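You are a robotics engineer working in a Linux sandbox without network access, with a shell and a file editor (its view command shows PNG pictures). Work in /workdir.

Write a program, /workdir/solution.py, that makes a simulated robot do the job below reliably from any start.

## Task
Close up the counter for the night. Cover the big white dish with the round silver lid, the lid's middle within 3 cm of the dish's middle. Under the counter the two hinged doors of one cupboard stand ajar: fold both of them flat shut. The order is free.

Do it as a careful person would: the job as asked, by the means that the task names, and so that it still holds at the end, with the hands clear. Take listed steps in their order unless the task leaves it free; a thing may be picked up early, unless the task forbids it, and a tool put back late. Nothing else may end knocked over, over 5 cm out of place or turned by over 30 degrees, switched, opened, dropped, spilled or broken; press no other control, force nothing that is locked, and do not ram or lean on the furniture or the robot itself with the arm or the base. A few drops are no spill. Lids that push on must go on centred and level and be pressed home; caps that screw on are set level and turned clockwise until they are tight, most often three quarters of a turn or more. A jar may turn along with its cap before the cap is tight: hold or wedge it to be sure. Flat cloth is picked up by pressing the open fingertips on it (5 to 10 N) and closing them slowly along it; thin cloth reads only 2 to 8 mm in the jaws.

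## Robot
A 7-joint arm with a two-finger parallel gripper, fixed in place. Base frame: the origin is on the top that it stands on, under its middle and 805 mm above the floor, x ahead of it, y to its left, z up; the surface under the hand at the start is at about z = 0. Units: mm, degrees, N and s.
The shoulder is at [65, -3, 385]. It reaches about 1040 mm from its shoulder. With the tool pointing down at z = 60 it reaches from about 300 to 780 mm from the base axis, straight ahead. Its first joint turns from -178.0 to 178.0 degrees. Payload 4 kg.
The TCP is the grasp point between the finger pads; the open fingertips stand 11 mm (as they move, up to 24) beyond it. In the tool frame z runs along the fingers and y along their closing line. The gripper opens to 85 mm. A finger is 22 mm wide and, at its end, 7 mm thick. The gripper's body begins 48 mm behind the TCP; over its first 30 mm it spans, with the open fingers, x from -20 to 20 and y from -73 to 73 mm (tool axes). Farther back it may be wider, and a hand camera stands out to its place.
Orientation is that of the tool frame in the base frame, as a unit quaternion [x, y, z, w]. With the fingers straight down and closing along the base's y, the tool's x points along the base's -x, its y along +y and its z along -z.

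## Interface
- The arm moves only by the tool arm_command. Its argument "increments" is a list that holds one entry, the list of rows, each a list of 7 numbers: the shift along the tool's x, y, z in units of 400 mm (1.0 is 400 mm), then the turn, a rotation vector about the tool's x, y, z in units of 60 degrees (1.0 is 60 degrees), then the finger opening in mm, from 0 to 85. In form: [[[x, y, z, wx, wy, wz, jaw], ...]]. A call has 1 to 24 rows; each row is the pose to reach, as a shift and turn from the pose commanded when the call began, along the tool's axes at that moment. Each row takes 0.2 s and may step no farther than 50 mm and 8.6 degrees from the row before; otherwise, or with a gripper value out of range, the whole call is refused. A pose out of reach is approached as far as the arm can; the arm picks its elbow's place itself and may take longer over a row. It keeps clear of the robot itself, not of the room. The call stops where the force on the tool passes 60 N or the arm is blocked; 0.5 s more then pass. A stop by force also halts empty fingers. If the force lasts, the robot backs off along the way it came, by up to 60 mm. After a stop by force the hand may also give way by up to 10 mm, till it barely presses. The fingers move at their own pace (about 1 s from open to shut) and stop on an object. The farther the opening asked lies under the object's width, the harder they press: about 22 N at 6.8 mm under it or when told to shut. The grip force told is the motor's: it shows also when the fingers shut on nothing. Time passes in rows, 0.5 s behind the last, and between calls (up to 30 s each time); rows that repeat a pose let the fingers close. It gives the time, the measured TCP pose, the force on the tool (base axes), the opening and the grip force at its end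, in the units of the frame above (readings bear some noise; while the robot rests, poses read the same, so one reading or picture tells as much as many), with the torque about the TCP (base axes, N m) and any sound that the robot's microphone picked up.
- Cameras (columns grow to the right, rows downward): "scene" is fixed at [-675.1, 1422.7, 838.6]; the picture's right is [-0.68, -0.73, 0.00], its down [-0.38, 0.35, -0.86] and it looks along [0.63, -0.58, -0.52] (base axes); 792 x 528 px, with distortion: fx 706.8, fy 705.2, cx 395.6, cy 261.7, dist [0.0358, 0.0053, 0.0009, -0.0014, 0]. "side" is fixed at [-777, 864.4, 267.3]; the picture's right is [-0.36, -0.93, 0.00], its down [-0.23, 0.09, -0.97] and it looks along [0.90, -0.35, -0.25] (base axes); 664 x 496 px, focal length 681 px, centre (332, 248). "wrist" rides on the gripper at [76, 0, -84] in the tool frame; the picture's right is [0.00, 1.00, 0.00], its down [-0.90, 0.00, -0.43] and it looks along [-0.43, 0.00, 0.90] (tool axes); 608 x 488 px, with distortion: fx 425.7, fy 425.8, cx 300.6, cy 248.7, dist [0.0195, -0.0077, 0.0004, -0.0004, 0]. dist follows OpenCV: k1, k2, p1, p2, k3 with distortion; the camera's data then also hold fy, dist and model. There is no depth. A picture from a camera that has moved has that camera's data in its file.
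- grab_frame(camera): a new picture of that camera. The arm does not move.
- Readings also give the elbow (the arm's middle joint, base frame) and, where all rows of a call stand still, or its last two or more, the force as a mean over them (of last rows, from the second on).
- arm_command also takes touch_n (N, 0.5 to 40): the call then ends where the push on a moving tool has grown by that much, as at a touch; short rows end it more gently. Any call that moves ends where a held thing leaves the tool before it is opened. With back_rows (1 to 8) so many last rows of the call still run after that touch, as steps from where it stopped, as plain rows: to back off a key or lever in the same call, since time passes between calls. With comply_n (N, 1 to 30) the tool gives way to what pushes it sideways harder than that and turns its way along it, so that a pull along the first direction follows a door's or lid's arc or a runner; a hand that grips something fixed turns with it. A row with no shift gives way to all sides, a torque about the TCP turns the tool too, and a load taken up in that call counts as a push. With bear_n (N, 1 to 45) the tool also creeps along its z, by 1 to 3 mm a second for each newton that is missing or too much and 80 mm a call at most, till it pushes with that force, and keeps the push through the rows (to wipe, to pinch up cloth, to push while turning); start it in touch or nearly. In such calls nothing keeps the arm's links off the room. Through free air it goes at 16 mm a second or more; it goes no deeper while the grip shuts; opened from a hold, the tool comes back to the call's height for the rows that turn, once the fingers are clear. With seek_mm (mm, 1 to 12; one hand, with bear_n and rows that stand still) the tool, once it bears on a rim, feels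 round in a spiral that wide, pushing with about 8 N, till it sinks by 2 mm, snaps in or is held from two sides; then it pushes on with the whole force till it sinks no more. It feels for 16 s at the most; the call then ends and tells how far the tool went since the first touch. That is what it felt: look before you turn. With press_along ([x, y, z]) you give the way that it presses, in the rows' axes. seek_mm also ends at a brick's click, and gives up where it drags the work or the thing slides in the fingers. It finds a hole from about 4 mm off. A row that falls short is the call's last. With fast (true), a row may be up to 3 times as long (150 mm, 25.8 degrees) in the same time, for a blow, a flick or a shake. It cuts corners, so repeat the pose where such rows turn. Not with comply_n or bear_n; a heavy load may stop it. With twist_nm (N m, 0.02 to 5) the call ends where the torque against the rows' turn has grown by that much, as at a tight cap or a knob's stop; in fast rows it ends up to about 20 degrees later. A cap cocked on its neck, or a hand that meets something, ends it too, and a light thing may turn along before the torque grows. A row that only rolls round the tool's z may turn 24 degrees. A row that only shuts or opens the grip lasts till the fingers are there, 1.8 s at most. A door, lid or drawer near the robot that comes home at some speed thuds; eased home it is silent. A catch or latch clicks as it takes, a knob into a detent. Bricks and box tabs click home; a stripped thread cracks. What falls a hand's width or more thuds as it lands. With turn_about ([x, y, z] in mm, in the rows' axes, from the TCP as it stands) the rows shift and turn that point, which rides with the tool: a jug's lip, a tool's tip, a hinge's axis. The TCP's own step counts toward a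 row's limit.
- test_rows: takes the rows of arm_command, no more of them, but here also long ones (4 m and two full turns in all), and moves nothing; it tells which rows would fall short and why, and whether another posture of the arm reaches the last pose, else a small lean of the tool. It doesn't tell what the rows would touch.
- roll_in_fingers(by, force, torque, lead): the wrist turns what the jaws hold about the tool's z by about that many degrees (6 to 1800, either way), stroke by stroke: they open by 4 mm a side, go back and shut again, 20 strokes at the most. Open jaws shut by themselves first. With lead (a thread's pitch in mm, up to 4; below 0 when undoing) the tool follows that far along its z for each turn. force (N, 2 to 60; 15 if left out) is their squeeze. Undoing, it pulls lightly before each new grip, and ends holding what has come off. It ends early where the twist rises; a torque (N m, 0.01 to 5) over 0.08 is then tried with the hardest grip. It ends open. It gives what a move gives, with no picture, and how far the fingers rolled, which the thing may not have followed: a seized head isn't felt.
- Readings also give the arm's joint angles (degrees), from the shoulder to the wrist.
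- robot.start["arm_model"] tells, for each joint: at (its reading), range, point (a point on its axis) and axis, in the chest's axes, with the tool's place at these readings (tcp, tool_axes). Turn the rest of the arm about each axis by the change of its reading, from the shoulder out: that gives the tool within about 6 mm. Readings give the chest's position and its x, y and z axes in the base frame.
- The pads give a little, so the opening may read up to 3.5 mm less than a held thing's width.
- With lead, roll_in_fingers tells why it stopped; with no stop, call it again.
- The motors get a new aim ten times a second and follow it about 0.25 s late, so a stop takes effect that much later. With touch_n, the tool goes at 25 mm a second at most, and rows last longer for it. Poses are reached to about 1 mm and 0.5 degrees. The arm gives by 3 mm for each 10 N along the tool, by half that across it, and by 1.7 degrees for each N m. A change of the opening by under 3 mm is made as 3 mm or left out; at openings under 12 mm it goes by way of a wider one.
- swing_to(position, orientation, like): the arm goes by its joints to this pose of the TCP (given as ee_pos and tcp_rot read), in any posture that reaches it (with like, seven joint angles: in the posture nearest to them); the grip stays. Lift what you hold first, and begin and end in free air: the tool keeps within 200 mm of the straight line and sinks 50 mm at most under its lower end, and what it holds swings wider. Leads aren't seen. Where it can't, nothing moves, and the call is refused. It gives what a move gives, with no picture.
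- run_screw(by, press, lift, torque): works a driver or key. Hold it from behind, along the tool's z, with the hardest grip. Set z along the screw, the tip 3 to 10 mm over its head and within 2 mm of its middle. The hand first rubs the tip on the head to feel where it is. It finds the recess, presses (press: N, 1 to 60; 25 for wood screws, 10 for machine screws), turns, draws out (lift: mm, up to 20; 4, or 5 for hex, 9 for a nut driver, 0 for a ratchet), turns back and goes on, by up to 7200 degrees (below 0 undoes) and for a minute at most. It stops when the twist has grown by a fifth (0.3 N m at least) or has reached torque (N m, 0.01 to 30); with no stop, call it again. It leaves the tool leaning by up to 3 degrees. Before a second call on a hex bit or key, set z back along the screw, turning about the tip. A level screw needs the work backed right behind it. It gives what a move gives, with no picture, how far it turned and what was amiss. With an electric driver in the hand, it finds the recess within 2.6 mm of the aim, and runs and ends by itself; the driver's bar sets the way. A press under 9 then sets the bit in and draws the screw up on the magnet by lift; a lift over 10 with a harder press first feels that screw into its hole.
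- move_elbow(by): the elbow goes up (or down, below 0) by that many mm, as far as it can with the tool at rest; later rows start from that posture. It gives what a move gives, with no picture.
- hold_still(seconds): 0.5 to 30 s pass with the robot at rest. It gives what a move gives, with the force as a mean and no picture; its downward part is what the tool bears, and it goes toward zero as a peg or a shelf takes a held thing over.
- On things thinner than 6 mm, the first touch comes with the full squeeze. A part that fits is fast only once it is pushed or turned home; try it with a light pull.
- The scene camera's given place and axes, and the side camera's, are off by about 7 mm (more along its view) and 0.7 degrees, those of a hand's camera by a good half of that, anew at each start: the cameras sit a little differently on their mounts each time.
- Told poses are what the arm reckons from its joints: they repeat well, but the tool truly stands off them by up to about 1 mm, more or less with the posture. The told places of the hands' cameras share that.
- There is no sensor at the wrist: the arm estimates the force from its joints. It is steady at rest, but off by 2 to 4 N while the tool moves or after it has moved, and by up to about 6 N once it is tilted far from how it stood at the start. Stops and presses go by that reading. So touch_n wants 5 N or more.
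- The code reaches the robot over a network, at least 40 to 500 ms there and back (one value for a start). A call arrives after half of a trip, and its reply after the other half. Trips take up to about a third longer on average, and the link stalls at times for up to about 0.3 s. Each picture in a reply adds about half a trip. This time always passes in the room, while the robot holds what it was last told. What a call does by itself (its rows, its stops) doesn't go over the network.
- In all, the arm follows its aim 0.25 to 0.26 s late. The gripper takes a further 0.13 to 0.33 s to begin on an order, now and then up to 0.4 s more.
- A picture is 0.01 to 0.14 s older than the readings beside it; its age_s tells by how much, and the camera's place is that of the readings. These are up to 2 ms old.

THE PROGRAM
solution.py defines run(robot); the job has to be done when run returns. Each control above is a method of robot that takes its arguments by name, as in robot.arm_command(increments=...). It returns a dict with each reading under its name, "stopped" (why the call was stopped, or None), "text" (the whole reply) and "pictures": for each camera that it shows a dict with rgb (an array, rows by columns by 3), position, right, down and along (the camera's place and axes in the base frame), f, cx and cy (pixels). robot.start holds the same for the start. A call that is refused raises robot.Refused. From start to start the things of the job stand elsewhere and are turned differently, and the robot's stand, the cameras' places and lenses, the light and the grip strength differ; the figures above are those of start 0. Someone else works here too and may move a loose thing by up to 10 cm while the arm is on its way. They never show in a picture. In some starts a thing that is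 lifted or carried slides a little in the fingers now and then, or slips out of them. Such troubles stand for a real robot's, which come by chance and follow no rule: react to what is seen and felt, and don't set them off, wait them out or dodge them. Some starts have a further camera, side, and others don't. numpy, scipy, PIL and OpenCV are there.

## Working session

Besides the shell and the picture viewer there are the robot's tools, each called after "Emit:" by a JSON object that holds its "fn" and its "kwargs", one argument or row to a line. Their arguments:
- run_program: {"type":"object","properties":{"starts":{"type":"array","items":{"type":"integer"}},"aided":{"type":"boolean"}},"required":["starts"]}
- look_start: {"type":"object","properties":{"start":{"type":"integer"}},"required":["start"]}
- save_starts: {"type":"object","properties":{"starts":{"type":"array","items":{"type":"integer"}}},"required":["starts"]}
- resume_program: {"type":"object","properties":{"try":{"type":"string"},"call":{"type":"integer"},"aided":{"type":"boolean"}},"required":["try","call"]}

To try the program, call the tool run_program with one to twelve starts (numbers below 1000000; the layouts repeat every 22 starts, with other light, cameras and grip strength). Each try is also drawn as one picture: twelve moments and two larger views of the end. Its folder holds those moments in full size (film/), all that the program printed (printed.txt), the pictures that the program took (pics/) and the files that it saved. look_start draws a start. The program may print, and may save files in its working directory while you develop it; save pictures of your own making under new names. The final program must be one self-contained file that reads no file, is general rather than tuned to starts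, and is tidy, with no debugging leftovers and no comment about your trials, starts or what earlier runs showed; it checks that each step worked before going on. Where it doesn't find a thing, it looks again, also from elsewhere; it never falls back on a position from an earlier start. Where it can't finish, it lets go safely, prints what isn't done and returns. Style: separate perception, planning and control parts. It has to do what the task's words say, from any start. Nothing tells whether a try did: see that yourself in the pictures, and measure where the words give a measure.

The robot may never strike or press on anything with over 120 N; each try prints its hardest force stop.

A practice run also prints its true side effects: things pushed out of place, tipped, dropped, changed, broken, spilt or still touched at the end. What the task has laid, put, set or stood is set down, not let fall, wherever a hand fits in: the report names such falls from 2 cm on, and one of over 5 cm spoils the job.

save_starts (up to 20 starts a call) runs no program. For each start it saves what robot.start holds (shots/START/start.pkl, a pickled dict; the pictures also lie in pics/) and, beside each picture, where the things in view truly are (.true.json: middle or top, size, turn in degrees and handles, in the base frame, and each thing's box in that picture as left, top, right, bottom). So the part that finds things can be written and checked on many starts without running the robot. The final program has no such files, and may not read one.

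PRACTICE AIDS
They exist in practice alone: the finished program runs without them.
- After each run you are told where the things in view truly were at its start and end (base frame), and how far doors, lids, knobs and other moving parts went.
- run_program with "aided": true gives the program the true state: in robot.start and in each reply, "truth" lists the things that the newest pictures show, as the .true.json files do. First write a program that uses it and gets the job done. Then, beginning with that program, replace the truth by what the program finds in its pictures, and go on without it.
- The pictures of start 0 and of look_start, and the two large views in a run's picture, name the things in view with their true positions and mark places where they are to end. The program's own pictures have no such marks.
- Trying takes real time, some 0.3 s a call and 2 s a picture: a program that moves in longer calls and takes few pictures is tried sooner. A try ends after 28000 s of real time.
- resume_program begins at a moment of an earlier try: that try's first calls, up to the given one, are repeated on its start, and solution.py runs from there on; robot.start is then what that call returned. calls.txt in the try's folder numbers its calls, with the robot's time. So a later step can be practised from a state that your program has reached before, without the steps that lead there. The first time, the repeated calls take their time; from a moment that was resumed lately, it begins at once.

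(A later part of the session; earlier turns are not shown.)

View /workdir/runs/022_start16514/film.png

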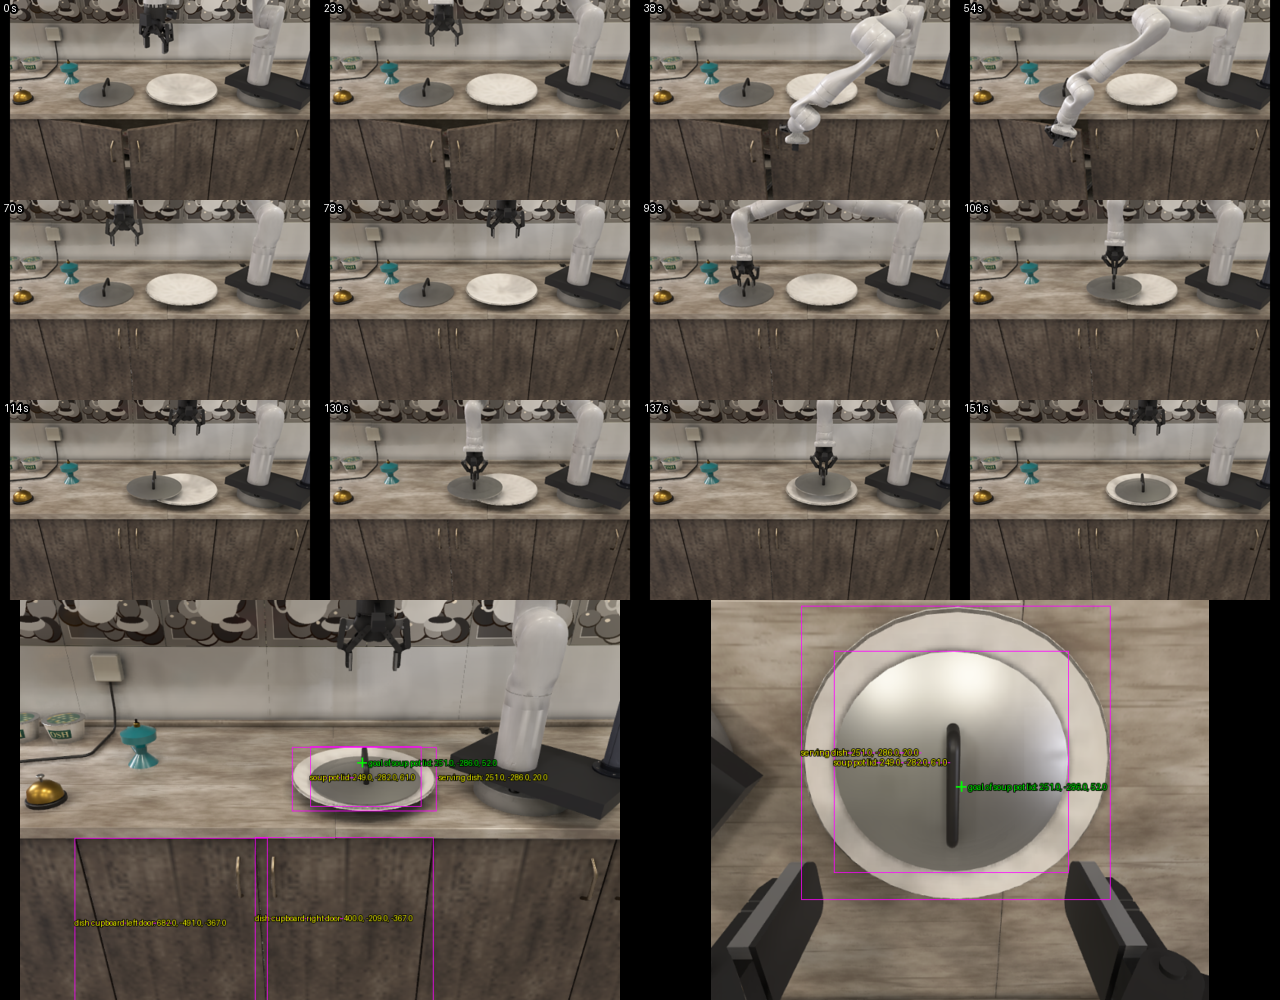

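```bash
cd /workdir; python3 - <<'E'
import ast,re,collections
s=open('solution.py').read(); t=ast.parse(s)
names=[n.name for n in ast.walk(t) if isinstance(n,(ast.FunctionDef,ast.ClassDef))]+[x.id for n in t.body if isinstance(n,ast.Assign) for x in n.targets if isinstance(x,ast.Name)]
names+=[a.asname or a.name for n in t.body if isinstance(n,(ast.Import,ast.ImportFrom)) for a in n.names]
print('unused:',[n for n in names if len(re.findall(r'\b'+n+r'\b',s))<2])
print('triple blanks:',[s[:m.start()].count('\n')+1 for m in re.finditer(r'\n\n\n\n',s)])
L=s.splitlines()
for i,l in enumerate(L):
    if l.startswith('# ---'): print(i+1,[L[i-3],L[i-2],L[i-1]],l[-14:])
    if len(l)>100: print(i+1,len(l),l)
E
sed -n '/def cover_dish/,$p' solution.py
```

```text
unused: []
triple blanks: []
38 ['    """A step did not go as planned."""', '', ''] ----- geometry
144 ['    return pose.position - WRIST_TO_TCP * pose.axes[:, 2]', '', ''] --- perception
496 102             handle = support(*darkness(view, points, across_sight(view, points, lid.axes[:, 0])), 0.7)
571 ['    return lid.shifted(sight * np.clip(rise, -18, 18) / sight[2])', '', ''] ----- planning
645 105         return [camera_pose(edge.nearest(point) - 400 * sight, frame(sight + 0.27 * edge.out, edge.out))]
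748 ['    return poses', '', ''] ------ control
842 103             rows.append([*(local.position / 400).tolist(), *(spin / 60).tolist(), float(self.opening)])
1063 101         if score > 0.5 and length(level(lid - SHOULDER)) > TUCK_RADIUS and self.edge.beyond(lid) < 0:
1145 102     print("The dish is covered." if dish_covered else "Not done: the lid is not centred on the dish.")
    def cover_dish(self):
        """Lay the lid on the dish and look whether it lies centred and level there."""
        self._lid_by_dish()
        self.dish_in_scene = self._spot_dish_in_scene(self.dish, 200.0)
        grip = self._take_lid()
        self._lift_lid(grip)
        self._put_lid(grip)
        lid = self._lid_by_dish()
        if lid is None:
            raise Trouble("the lid is not seen on the dish")
        offset, tilt = length(lid_middle(lid) - self.dish), lid_tilt(lid)
        print(f"The lid lies {offset:.0f} mm from the dish's middle, tilted by {tilt:.0f} degrees.")
        return offset < PLACED_WITHIN and tilt < 6

    def _lid_by_dish(self):
        """Measure the dish afresh; gives the lid if the same view shows it."""
        view = self._find_dish()
        lid = measure_lid(view, self.dish)
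        if lid is not None:
            self.lid_hints = [lid_middle(lid)]
        return lid

    def _find_dish(self):
        for place in self._dish_places():
            for _ in range(3):
                view = self.arm.look_from(plan_look(place, self.edge))
                rough, score = spot_dish(view, place, 250.0)
                dish = measure_dish(view, rough)
                if dish is not None and length(dish - place) < 50:
                    self.dish = dish
                    return view
                if score < 0.3:
                    break
                place = rough
        raise Trouble("the dish was not found")

    def _dish_places(self):
        yield self.dish
        dish, score = spot_dish(self.arm.look("scene"))
        if score > 0.4:
            yield dish
        yield from self._counter_places()

    def _counter_places(self):
        """Places from which to search the counter within reach."""
        ahead = ahead_along(self.edge, self.dish)
        for distance in (750.0, 550.0, 350.0):
            yield self.edge.nearest(SHOULDER) + distance * ahead - 200 * self.edge.out

    def _spot_dish_in_scene(self, near, within):
        """The dish as the fixed camera places it: good for telling changes, not places."""
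        dish, score = spot_dish(self.arm.look("scene"), near, within)
        return dish if score > 0.5 else None

    def _dish_moved(self):
        """Whether the fixed camera shows that the dish was moved; its place is then updated."""
        before = self.dish_in_scene
        now = None if before is None else self._spot_dish_in_scene(before, 130.0)
        if now is None or length(now - before) < 25:
            return False
        self.dish, self.dish_in_scene = self.dish + now - before, now
        return True

    def _find_lid(self):
        """The lid's pose as the hand camera sees it, and as it must rest."""
        for place in self._lid_places():
            for _ in range(3):
                view = self.arm.look_from(plan_look(place, self.edge))
                lid = measure_lid(view, place)
                if lid is None:
                    break
                centred = length(lid_middle(lid) - place) < 60
                place = lid_middle(lid)
                if centred:
                    self.lid_hints = [place]
                    lid = facing_hand(lid, self.edge)
                    return lid, settle(lid, self.dish, view.position)
        raise Trouble("the lid was not found")

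    def _lid_places(self):
        yield from self.lid_hints
        lid, score = spot_lid(self.arm.look("scene"))
        if score > 0.5 and length(level(lid - SHOULDER)) > TUCK_RADIUS and self.edge.beyond(lid) < 0:
            yield lid
        yield from self._counter_places()

    def _take_lid(self):
        """Grip the handle, checking on the way down that it is still there."""
        arm = self.arm
        seen, lid = self._find_lid()
        grasp, opening = plan_grasp(lid, self.dish)
        arm.travel(backed_off(grasp, 110), opening=opening)
        for distance in (45, 0):
            goal = backed_off(grasp, distance)
            arm.feel(goal, force=9, step=8)
            if length(goal.position - arm.pose.position) > 8:
                raise Trouble("the fingers met something on the way to the handle")
            shift = handle_shift(arm.look(), seen)
            if shift is None or abs(shift[0]) > 14 or abs(shift[1]) > 10:
                raise Trouble("the handle is no longer where it was seen")
        arm.set_fingers(0.0)
        if not arm.holds_handle:
            raise Trouble("the fingers did not close on the handle")
        seen = seen.shifted(shift[0] * seen.axes[:, 0])
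        return Grip(lid, relative(arm.pose, lid), relative(seen, arm.pose))

    def _lift_lid(self, grip):
        """Raise the lid clear of the dish's rim and see that it has not swung in the fingers."""
        arm, lid = self.arm, grip.lid
        swing_before = handle_swing(arm.look(), grip.seen_from(arm.pose))
        self._dish_moved()
        slide = plan_slide(lid, self.dish)
        if slide.any():
            self._carry(arm.pose.shifted(6 * UP), step=3)
            self._carry(arm.pose.shifted(slide), step=6)
        yaw = bearing(lid.axes[:, 0])
        self._carry(holding_at(lid.position + slide, CARRY_HEIGHT, yaw, grip.hold), step=8)
        if abs(handle_swing(arm.look(), grip.seen_from(arm.pose)) - swing_before) > 6:
            raise Trouble("the lid does not hang level")

    def _put_lid(self, grip):
        """Carry the held lid, low and level, over the dish and set it down."""
        arm, hold = self.arm, grip.hold
        yaw = placing_yaw(self.dish, bearing(grip.lid.axes[:, 0]), hold, self.edge)
        for _ in range(3):
            self._carry(holding_at(self.dish, CARRY_HEIGHT, yaw, hold), step=16)
            if not self._dish_moved():
                break
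        slid = handle_shift(arm.look(), grip.seen_from(arm.pose))
        if slid is not None and abs(slid[0]) > 5:
            self._carry(arm.pose.shifted(-slid[0] * heading(yaw)), step=8)
        self.lid_hints = [self.dish]
        self._lower_till_borne(holding_at(self.dish, LID_SEAT, yaw, hold).position[2])
        if not arm.holds_handle:
            raise Trouble("the lid slipped out of the fingers")
        arm.set_fingers(45.0)
        self.withdraw()

    def _carry(self, goal, step):
        try:
            self.arm.travel(goal, step=step)
        finally:
            self.lid_hints = [level(self.arm.pose.position)]
        if not self.arm.holds_handle:
            raise Trouble("the lid slipped out of the fingers")

    def _lower_till_borne(self, expected):
        """Go down till the held lid rests; a touch above the expected height must repeat."""
        arm = self.arm
        below = Pose(level(arm.pose.position, expected - 20), arm.pose.axes)
        for _ in range(4):
            before = arm.pose.position[2]
            touched = arm.feel(below, force=7, step=2.5)
            height = arm.pose.position[2]
            if not (touched and arm.holds_handle) or height < expected + 4 or before - height < 2.5:
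                return


def run(robot):
    job = Job(robot)
    oriented = job.attempt(job.survey, times=2)
    doors_shut = oriented and job.attempt(job.shut_doors, times=3)
    dish_covered = oriented and job.attempt(job.cover_dish, times=8)
    print("The doors are shut." if doors_shut else "Not done: the doors are not both shut.")
    print("The dish is covered." if dish_covered else "Not done: the lid is not centred on the dish.")
```

Emit:
{"fn": "run_program", "kwargs": {
  "starts": [7712]
}}

```text
start 7712: the program ran to its end; ended at 131 s after 64 calls; force stops 0; side effects: none; picture: runs/023_start7712/film.png
truly, at the start (base frame, mm): soup pot lid middle [850.0, -30.0, 34.0], turned 90.0 degrees; serving dish middle [480.0, -25.0, 20.0], turned 79.0 degrees; dish cupboard right door middle [526.0, 186.0, -367.0], turned to 15.0 degrees (shut 0.0, open 100.0); dish cupboard left door middle [934.0, 187.0, -367.0], turned to 15.0 degrees (shut 0.0, open 100.0)
truly, at the end (base frame, mm): soup pot lid middle [482.0, -24.0, 61.0], turned 89.0 degrees; serving dish middle [480.0, -25.0, 20.0], turned 79.0 degrees; dish cupboard right door middle [531.0, 135.0, -367.0], turned to -0.0 degrees (shut 0.0, open 100.0); dish cupboard left door middle [929.0, 135.0, -367.0], turned to -0.0 degrees (shut 0.0, open 100.0)
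truly, parts that move: dish cupboard right door turns from 0 (shut) to 100 (open) degrees: 15 at the start, -0 to 15 on the way, -0 at the end; dish cupboard left door turns from 0 (shut) to 100 (open) degrees: 15 at the start, 0 to 15 on the way, -0 at the end; order bell knob slides from 0 (shut) to 6 (open) mm: -0 at the start, -0 to -0 on the way, -0 at the end
cover_dish: a move was stopped (stopped in row 7: the held thing left the tool; the commanded pose is now the measured one)
The lid lies 3 mm from the dish's middle, tilted by 0 degrees.
The doors are shut.
The dish is covered.
```

Emit:
{"fn": "run_program", "kwargs": {
  "starts": [26400,27501,28604,29705,30808,31909,33013,34115,35216,36317,37418,38520]
}}

```text
start 26400: the program ran to its end; ended at 101 s after 45 calls; force stops 0; side effects: none; picture: runs/024_start26400/film.png
truly, at the start (base frame, mm): soup pot lid middle [622.0, 580.0, 34.0], turned 135.0 degrees; serving dish middle [357.0, 322.0, 20.0], turned 124.0 degrees; dish cupboard right door middle [240.0, 504.0, -367.0], turned to 15.0 degrees (shut 0.0, open 100.0); dish cupboard left door middle [529.0, 792.0, -367.0], turned to 15.0 degrees (shut 0.0, open 100.0)
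truly, at the end (base frame, mm): soup pot lid middle [358.0, 324.0, 61.0], turned 135.0 degrees; serving dish middle [357.0, 322.0, 20.0], turned 124.0 degrees; dish cupboard right door middle [280.0, 471.0, -367.0], turned to -0.0 degrees (shut 0.0, open 100.0); dish cupboard left door middle [562.0, 753.0, -367.0], turned to -0.0 degrees (shut 0.0, open 100.0)
truly, parts that move: dish cupboard right door turns from 0 (shut) to 100 (open) degrees: 15 at the start, -0 to 15 on the way, -0 at the end; dish cupboard left door turns from 0 (shut) to 100 (open) degrees: 15 at the start, -0 to 15 on the way, -0 at the end; order bell knob slides from 0 (shut) to 6 (open) mm: -0 at the start, -0 to -0 on the way, -0 at the end
The lid lies 3 mm from the dish's middle, tilted by 1 degrees.
The doors are shut.
The dish is covered.

start 27501: the program ran to its end; ended at 104 s after 44 calls; force stops 0; side effects: none; picture: runs/024_start27501/film.png
truly, at the start (base frame, mm): soup pot lid middle [800.0, -30.0, 34.0], turned 90.0 degrees; serving dish middle [430.0, -25.0, 20.0], turned 79.0 degrees; dish cupboard right door middle [476.0, 186.0, -367.0], turned to 15.0 degrees (shut 0.0, open 100.0); dish cupboard left door middle [884.0, 187.0, -367.0], turned to 15.0 degrees (shut 0.0, open 100.0)
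truly, at the end (base frame, mm): soup pot lid middle [428.0, -25.0, 61.0], turned 90.0 degrees; serving dish middle [430.0, -25.0, 20.0], turned 79.0 degrees; dish cupboard right door middle [481.0, 135.0, -367.0], turned to -0.0 degrees (shut 0.0, open 100.0); dish cupboard left door middle [879.0, 135.0, -367.0], turned to -0.0 degrees (shut 0.0, open 100.0)
truly, parts that move: dish cupboard right door turns from 0 (shut) to 100 (open) degrees: 15 at the start, -0 to 15 on the way, -0 at the end; dish cupboard left door turns from 0 (shut) to 100 (open) degrees: 15 at the start, -0 to 15 on the way, -0 at the end; order bell knob slides from 0 (shut) to 6 (open) mm: -0 at the start, -0 to -0 on the way, -0 at the end
The lid lies 3 mm from the dish's middle, tilted by 1 degrees.
The doors are shut.
The dish is covered.

start 28604: the program ran to its end; ended at 132 s after 58 calls; force stops 0; side effects: none; picture: runs/024_start28604/film.png
truly, at the start (base frame, mm): soup pot lid middle [750.0, -30.0, 34.0], turned 90.0 degrees; serving dish middle [380.0, -25.0, 20.0], turned 79.0 degrees; dish cupboard right door middle [426.0, 186.0, -367.0], turned to 15.0 degrees (shut 0.0, open 100.0); dish cupboard left door middle [834.0, 187.0, -367.0], turned to 15.0 degrees (shut 0.0, open 100.0)
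truly, at the end (base frame, mm): soup pot lid middle [375.0, -21.0, 61.0], turned 90.0 degrees; serving dish middle [380.0, -25.0, 20.0], turned 79.0 degrees; dish cupboard right door middle [431.0, 135.0, -367.0], turned to -0.0 degrees (shut 0.0, open 100.0); dish cupboard left door middle [829.0, 135.0, -367.0], turned to -0.0 degrees (shut 0.0, open 100.0)
truly, parts that move: dish cupboard right door turns from 0 (shut) to 100 (open) degrees: 15 at the start, -0 to 15 on the way, -0 at the end; dish cupboard left door turns from 0 (shut) to 100 (open) degrees: 15 at the start, -0 to 15 on the way, -0 at the end; order bell knob slides from 0 (shut) to 6 (open) mm: -0 at the start, -0 to -0 on the way, -0 at the end
cover_dish: the handle is no longer where it was seen
The lid lies 7 mm from the dish's middle, tilted by 2 degrees.
The doors are shut.
The dish is covered.

start 29705: the program ran to its end; ended at 133 s after 64 calls; force stops 0; side effects: none; picture: runs/024_start29705/film.png
truly, at the start (base frame, mm): soup pot lid middle [750.0, -30.0, 34.0], turned 90.0 degrees; serving dish middle [380.0, -25.0, 20.0], turned 79.0 degrees; dish cupboard right door middle [426.0, 186.0, -367.0], turned to 15.0 degrees (shut 0.0, open 100.0); dish cupboard left door middle [834.0, 187.0, -367.0], turned to 15.0 degrees (shut 0.0, open 100.0)
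truly, at the end (base frame, mm): soup pot lid middle [372.0, -22.0, 62.0], turned 91.0 degrees; serving dish middle [380.0, -25.0, 20.0], turned 79.0 degrees; dish cupboard right door middle [431.0, 135.0, -367.0], turned to -0.0 degrees (shut 0.0, open 100.0); dish cupboard left door middle [829.0, 135.0, -367.0], turned to -0.0 degrees (shut 0.0, open 100.0)
truly, parts that move: dish cupboard right door turns from 0 (shut) to 100 (open) degrees: 15 at the start, -0 to 15 on the way, -0 at the end; dish cupboard left door turns from 0 (shut) to 100 (open) degrees: 15 at the start, -0 to 15 on the way, -0 at the end; order bell knob slides from 0 (shut) to 6 (open) mm: -0 at the start, -0 to -0 on the way, -0 at the end
cover_dish: a move was stopped (stopped in row 6: the held thing left the tool; the commanded pose is now the measured one)
The lid lies 8 mm from the dish's middle, tilted by 3 degrees.
The doors are shut.
The dish is covered.

start 30808: the program ran to its end; ended at 104 s after 44 calls; force stops 0; side effects: none; picture: runs/024_start30808/film.png
truly, at the start (base frame, mm): soup pot lid middle [800.0, -30.0, 34.0], turned 90.0 degrees; serving dish middle [430.0, -25.0, 20.0], turned 79.0 degrees; dish cupboard right door middle [476.0, 186.0, -367.0], turned to 15.0 degrees (shut 0.0, open 100.0); dish cupboard left door middle [884.0, 186.0, -367.0], turned to 15.0 degrees (shut 0.0, open 100.0)
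truly, at the end (base frame, mm): soup pot lid middle [433.0, -23.0, 61.0], turned 90.0 degrees; serving dish middle [430.0, -25.0, 20.0], turned 79.0 degrees; dish cupboard right door middle [481.0, 135.0, -367.0], turned to -0.0 degrees (shut 0.0, open 100.0); dish cupboard left door middle [879.0, 135.0, -367.0], turned to -0.0 degrees (shut 0.0, open 100.0)
truly, parts that move: dish cupboard right door turns from 0 (shut) to 100 (open) degrees: 15 at the start, -0 to 15 on the way, -0 at the end; dish cupboard left door turns from 0 (shut) to 100 (open) degrees: 15 at the start, -0 to 15 on the way, -0 at the end; order bell knob slides from 0 (shut) to 6 (open) mm: -0 at the start, -0 to -0 on the way, -0 at the end
The lid lies 2 mm from the dish's middle, tilted by 1 degrees.
The doors are shut.
The dish is covered.

start 31909: the program ran to its end; ended at 117 s after 57 calls; force stops 0; side effects: none; picture: runs/024_start31909/film.png
truly, at the start (base frame, mm): soup pot lid middle [750.0, -30.0, 34.0], turned 90.0 degrees; serving dish middle [380.0, -25.0, 20.0], turned 79.0 degrees; dish cupboard right door middle [426.0, 186.0, -367.0], turned to 15.0 degrees (shut 0.0, open 100.0); dish cupboard left door middle [834.0, 187.0, -367.0], turned to 15.0 degrees (shut 0.0, open 100.0)
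truly, at the end (base frame, mm): soup pot lid middle [389.0, -26.0, 62.0], turned 30.0 degrees; serving dish middle [380.0, -25.0, 20.0], turned 79.0 degrees; dish cupboard right door middle [431.0, 135.0, -367.0], turned to -0.0 degrees (shut 0.0, open 100.0); dish cupboard left door middle [829.0, 135.0, -367.0], turned to -0.0 degrees (shut 0.0, open 100.0)
truly, parts that move: dish cupboard right door turns from 0 (shut) to 100 (open) degrees: 15 at the start, -0 to 15 on the way, -0 at the end; dish cupboard left door turns from 0 (shut) to 100 (open) degrees: 15 at the start, -0 to 15 on the way, -0 at the end; order bell knob slides from 0 (shut) to 6 (open) mm: -0 at the start, -0 to -0 on the way, -0 at the end
cover_dish: the handle is no longer where it was seen
The lid lies 10 mm from the dish's middle, tilted by 3 degrees.
The doors are shut.
The dish is covered.

start 33013: the program ran to its end; ended at 104 s after 43 calls; force stops 0; side effects: none; picture: runs/024_start33013/film.png
truly, at the start (base frame, mm): soup pot lid middle [800.0, -30.0, 34.0], turned 90.0 degrees; serving dish middle [430.0, -25.0, 20.0], turned 79.0 degrees; dish cupboard right door middle [476.0, 186.0, -367.0], turned to 15.0 degrees (shut 0.0, open 100.0); dish cupboard left door middle [884.0, 187.0, -367.0], turned to 15.0 degrees (shut 0.0, open 100.0)
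truly, at the end (base frame, mm): soup pot lid middle [430.0, -25.0, 61.0], turned 90.0 degrees; serving dish middle [430.0, -25.0, 20.0], turned 79.0 degrees; dish cupboard right door middle [481.0, 135.0, -367.0], turned to -0.0 degrees (shut 0.0, open 100.0); dish cupboard left door middle [879.0, 135.0, -367.0], turned to -0.0 degrees (shut 0.0, open 100.0)
truly, parts that move: dish cupboard right door turns from 0 (shut) to 100 (open) degrees: 15 at the start, -0 to 15 on the way, -0 at the end; dish cupboard left door turns from 0 (shut) to 100 (open) degrees: 15 at the start, -0 to 15 on the way, -0 at the end
The lid lies 1 mm from the dish's middle, tilted by 0 degrees.
The doors are shut.
The dish is covered.

start 34115: the program ran to its end; ended at 102 s after 44 calls; force stops 0; side effects: none; picture: runs/024_start34115/film.png
truly, at the start (base frame, mm): soup pot lid middle [750.0, -30.0, 34.0], turned 90.0 degrees; serving dish middle [380.0, -25.0, 20.0], turned 79.0 degrees; dish cupboard right door middle [426.0, 186.0, -367.0], turned to 15.0 degrees (shut 0.0, open 100.0); dish cupboard left door middle [834.0, 187.0, -367.0], turned to 15.0 degrees (shut 0.0, open 100.0)
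truly, at the end (base frame, mm): soup pot lid middle [380.0, -24.0, 61.0], turned 90.0 degrees; serving dish middle [380.0, -25.0, 20.0], turned 79.0 degrees; dish cupboard right door middle [431.0, 135.0, -367.0], turned to -0.0 degrees (shut 0.0, open 100.0); dish cupboard left door middle [829.0, 135.0, -367.0], turned to -0.0 degrees (shut 0.0, open 100.0)
truly, parts that move: dish cupboard right door turns from 0 (shut) to 100 (open) degrees: 15 at the start, -0 to 15 on the way, -0 at the end; dish cupboard left door turns from 0 (shut) to 100 (open) degrees: 15 at the start, -0 to 15 on the way, -0 at the end; order bell knob slides from 0 (shut) to 6 (open) mm: -0 at the start, -0 to -0 on the way, -0 at the end
The lid lies 1 mm from the dish's middle, tilted by 1 degrees.
The doors are shut.
The dish is covered.

start 35216: the program ran to its end; ended at 123 s after 59 calls; force stops 0; side effects: none; picture: runs/024_start35216/film.png
truly, at the start (base frame, mm): soup pot lid middle [750.0, -30.0, 34.0], turned 90.0 degrees; serving dish middle [380.0, -25.0, 20.0], turned 79.0 degrees; dish cupboard right door middle [426.0, 186.0, -367.0], turned to 15.0 degrees (shut 0.0, open 100.0); dish cupboard left door middle [834.0, 187.0, -367.0], turned to 15.0 degrees (shut 0.0, open 100.0)
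truly, at the end (base frame, mm): soup pot lid middle [378.0, -24.0, 61.0], turned 91.0 degrees; serving dish middle [380.0, -25.0, 20.0], turned 79.0 degrees; dish cupboard right door middle [431.0, 135.0, -367.0], turned to -0.0 degrees (shut 0.0, open 100.0); dish cupboard left door middle [829.0, 135.0, -367.0], turned to -0.0 degrees (shut 0.0, open 100.0)
truly, parts that move: dish cupboard right door turns from 0 (shut) to 100 (open) degrees: 15 at the start, -0 to 15 on the way, -0 at the end; dish cupboard left door turns from 0 (shut) to 100 (open) degrees: 15 at the start, -0 to 15 on the way, -0 at the end; order bell knob slides from 0 (shut) to 6 (open) mm: -0 at the start, -0 to -0 on the way, -0 at the end
cover_dish: the lid slipped out of the fingers
The lid lies 1 mm from the dish's middle, tilted by 1 degrees.
The doors are shut.
The dish is covered.

start 36317: the program ran to its end; ended at 110 s after 43 calls; force stops 0; side effects: none; picture: runs/024_start36317/film.png
truly, at the start (base frame, mm): soup pot lid middle [750.0, -30.0, 34.0], turned 90.0 degrees; serving dish middle [380.0, -25.0, 20.0], turned 79.0 degrees; dish cupboard right door middle [426.0, 186.0, -367.0], turned to 15.0 degrees (shut 0.0, open 100.0); dish cupboard left door middle [834.0, 186.0, -367.0], turned to 15.0 degrees (shut 0.0, open 100.0)
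truly, at the end (base frame, mm): soup pot lid middle [378.0, -24.0, 61.0], turned 90.0 degrees; serving dish middle [380.0, -25.0, 20.0], turned 79.0 degrees; dish cupboard right door middle [431.0, 135.0, -367.0], turned to -0.0 degrees (shut 0.0, open 100.0); dish cupboard left door middle [829.0, 135.0, -367.0], turned to -0.0 degrees (shut 0.0, open 100.0)
truly, parts that move: dish cupboard right door turns from 0 (shut) to 100 (open) degrees: 15 at the start, -0 to 15 on the way, -0 at the end; dish cupboard left door turns from 0 (shut) to 100 (open) degrees: 15 at the start, -0 to 15 on the way, -0 at the end; order bell knob slides from 0 (shut) to 6 (open) mm: -0 at the start, -0 to -0 on the way, -0 at the end
The lid lies 2 mm from the dish's middle, tilted by 1 degrees.
The doors are shut.
The dish is covered.

start 37418: the program ran to its end; ended at 122 s after 53 calls; force stops 0; side effects: none; picture: runs/024_start37418/film.png
truly, at the start (base frame, mm): soup pot lid middle [750.0, -30.0, 34.0], turned 90.0 degrees; serving dish middle [380.0, -25.0, 20.0], turned 79.0 degrees; dish cupboard right door middle [426.0, 186.0, -367.0], turned to 15.0 degrees (shut 0.0, open 100.0); dish cupboard left door middle [834.0, 187.0, -367.0], turned to 15.0 degrees (shut 0.0, open 100.0)
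truly, at the end (base frame, mm): soup pot lid middle [381.0, -23.0, 61.0], turned 90.0 degrees; serving dish middle [380.0, -25.0, 20.0], turned 79.0 degrees; dish cupboard right door middle [431.0, 135.0, -367.0], turned to -0.0 degrees (shut 0.0, open 100.0); dish cupboard left door middle [829.0, 135.0, -367.0], turned to -0.0 degrees (shut 0.0, open 100.0)
truly, parts that move: dish cupboard right door turns from 0 (shut) to 100 (open) degrees: 15 at the start, -0 to 15 on the way, -0 at the end; dish cupboard left door turns from 0 (shut) to 100 (open) degrees: 15 at the start, -0 to 15 on the way, -0 at the end; order bell knob slides from 0 (shut) to 6 (open) mm: -0 at the start, -0 to -0 on the way, -0 at the end
cover_dish: the handle is no longer where it was seen
The lid lies 3 mm from the dish's middle, tilted by 0 degrees.
The doors are shut.
The dish is covered.

start 38520: the program ran to its end; ended at 102 s after 44 calls; force stops 0; side effects: none; picture: runs/024_start38520/film.png
truly, at the start (base frame, mm): soup pot lid middle [750.0, -30.0, 34.0], turned 90.0 degrees; serving dish middle [380.0, -25.0, 20.0], turned 79.0 degrees; dish cupboard right door middle [426.0, 186.0, -367.0], turned to 15.0 degrees (shut 0.0, open 100.0); dish cupboard left door middle [834.0, 187.0, -367.0], turned to 15.0 degrees (shut 0.0, open 100.0)
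truly, at the end (base frame, mm): soup pot lid middle [384.0, -23.0, 61.0], turned 90.0 degrees; serving dish middle [380.0, -25.0, 20.0], turned 79.0 degrees; dish cupboard right door middle [431.0, 135.0, -367.0], turned to -0.0 degrees (shut 0.0, open 100.0); dish cupboard left door middle [829.0, 135.0, -367.0], turned to -0.0 degrees (shut 0.0, open 100.0)
truly, parts that move: dish cupboard right door turns from 0 (shut) to 100 (open) degrees: 15 at the start, 0 to 15 on the way, -0 at the end; dish cupboard left door turns from 0 (shut) to 100 (open) degrees: 15 at the start, -0 to 15 on the way, -0 at the end; order bell knob slides from 0 (shut) to 6 (open) mm: -0 at the start, -0 to -0 on the way, -0 at the end
The lid lies 4 mm from the dish's middle, tilted by 2 degrees.
The doors are shut.
The dish is covered.
```

```bash
cd /workdir; md5sum solution.py solution_clean_022.py; md5sum runs/02[234]_*/solution.py | cut -c1-32 | sort | uniq -c; python3 -m py_compile solution.py && echo compiles; echo slips $(grep -lE "left the tool|slipped" runs/02[234]_*/printed.txt | wc -l); echo handle $(grep -l "no longer where" runs/02[234]_*/printed.txt | wc -l); echo covered $(grep -l "The dish is covered" runs/02[234]_*/printed.txt | wc -l); grep -h "Not done" runs/02[234]_*/printed.txt | wc -l
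```

```text
98836781f913e39e90bc8113518abc3d  solution.py
98836781f913e39e90bc8113518abc3d  solution_clean_022.py
     25 98836781f913e39e90bc8113518abc3d
compiles
slips 5
handle 7
covered 25
0
```

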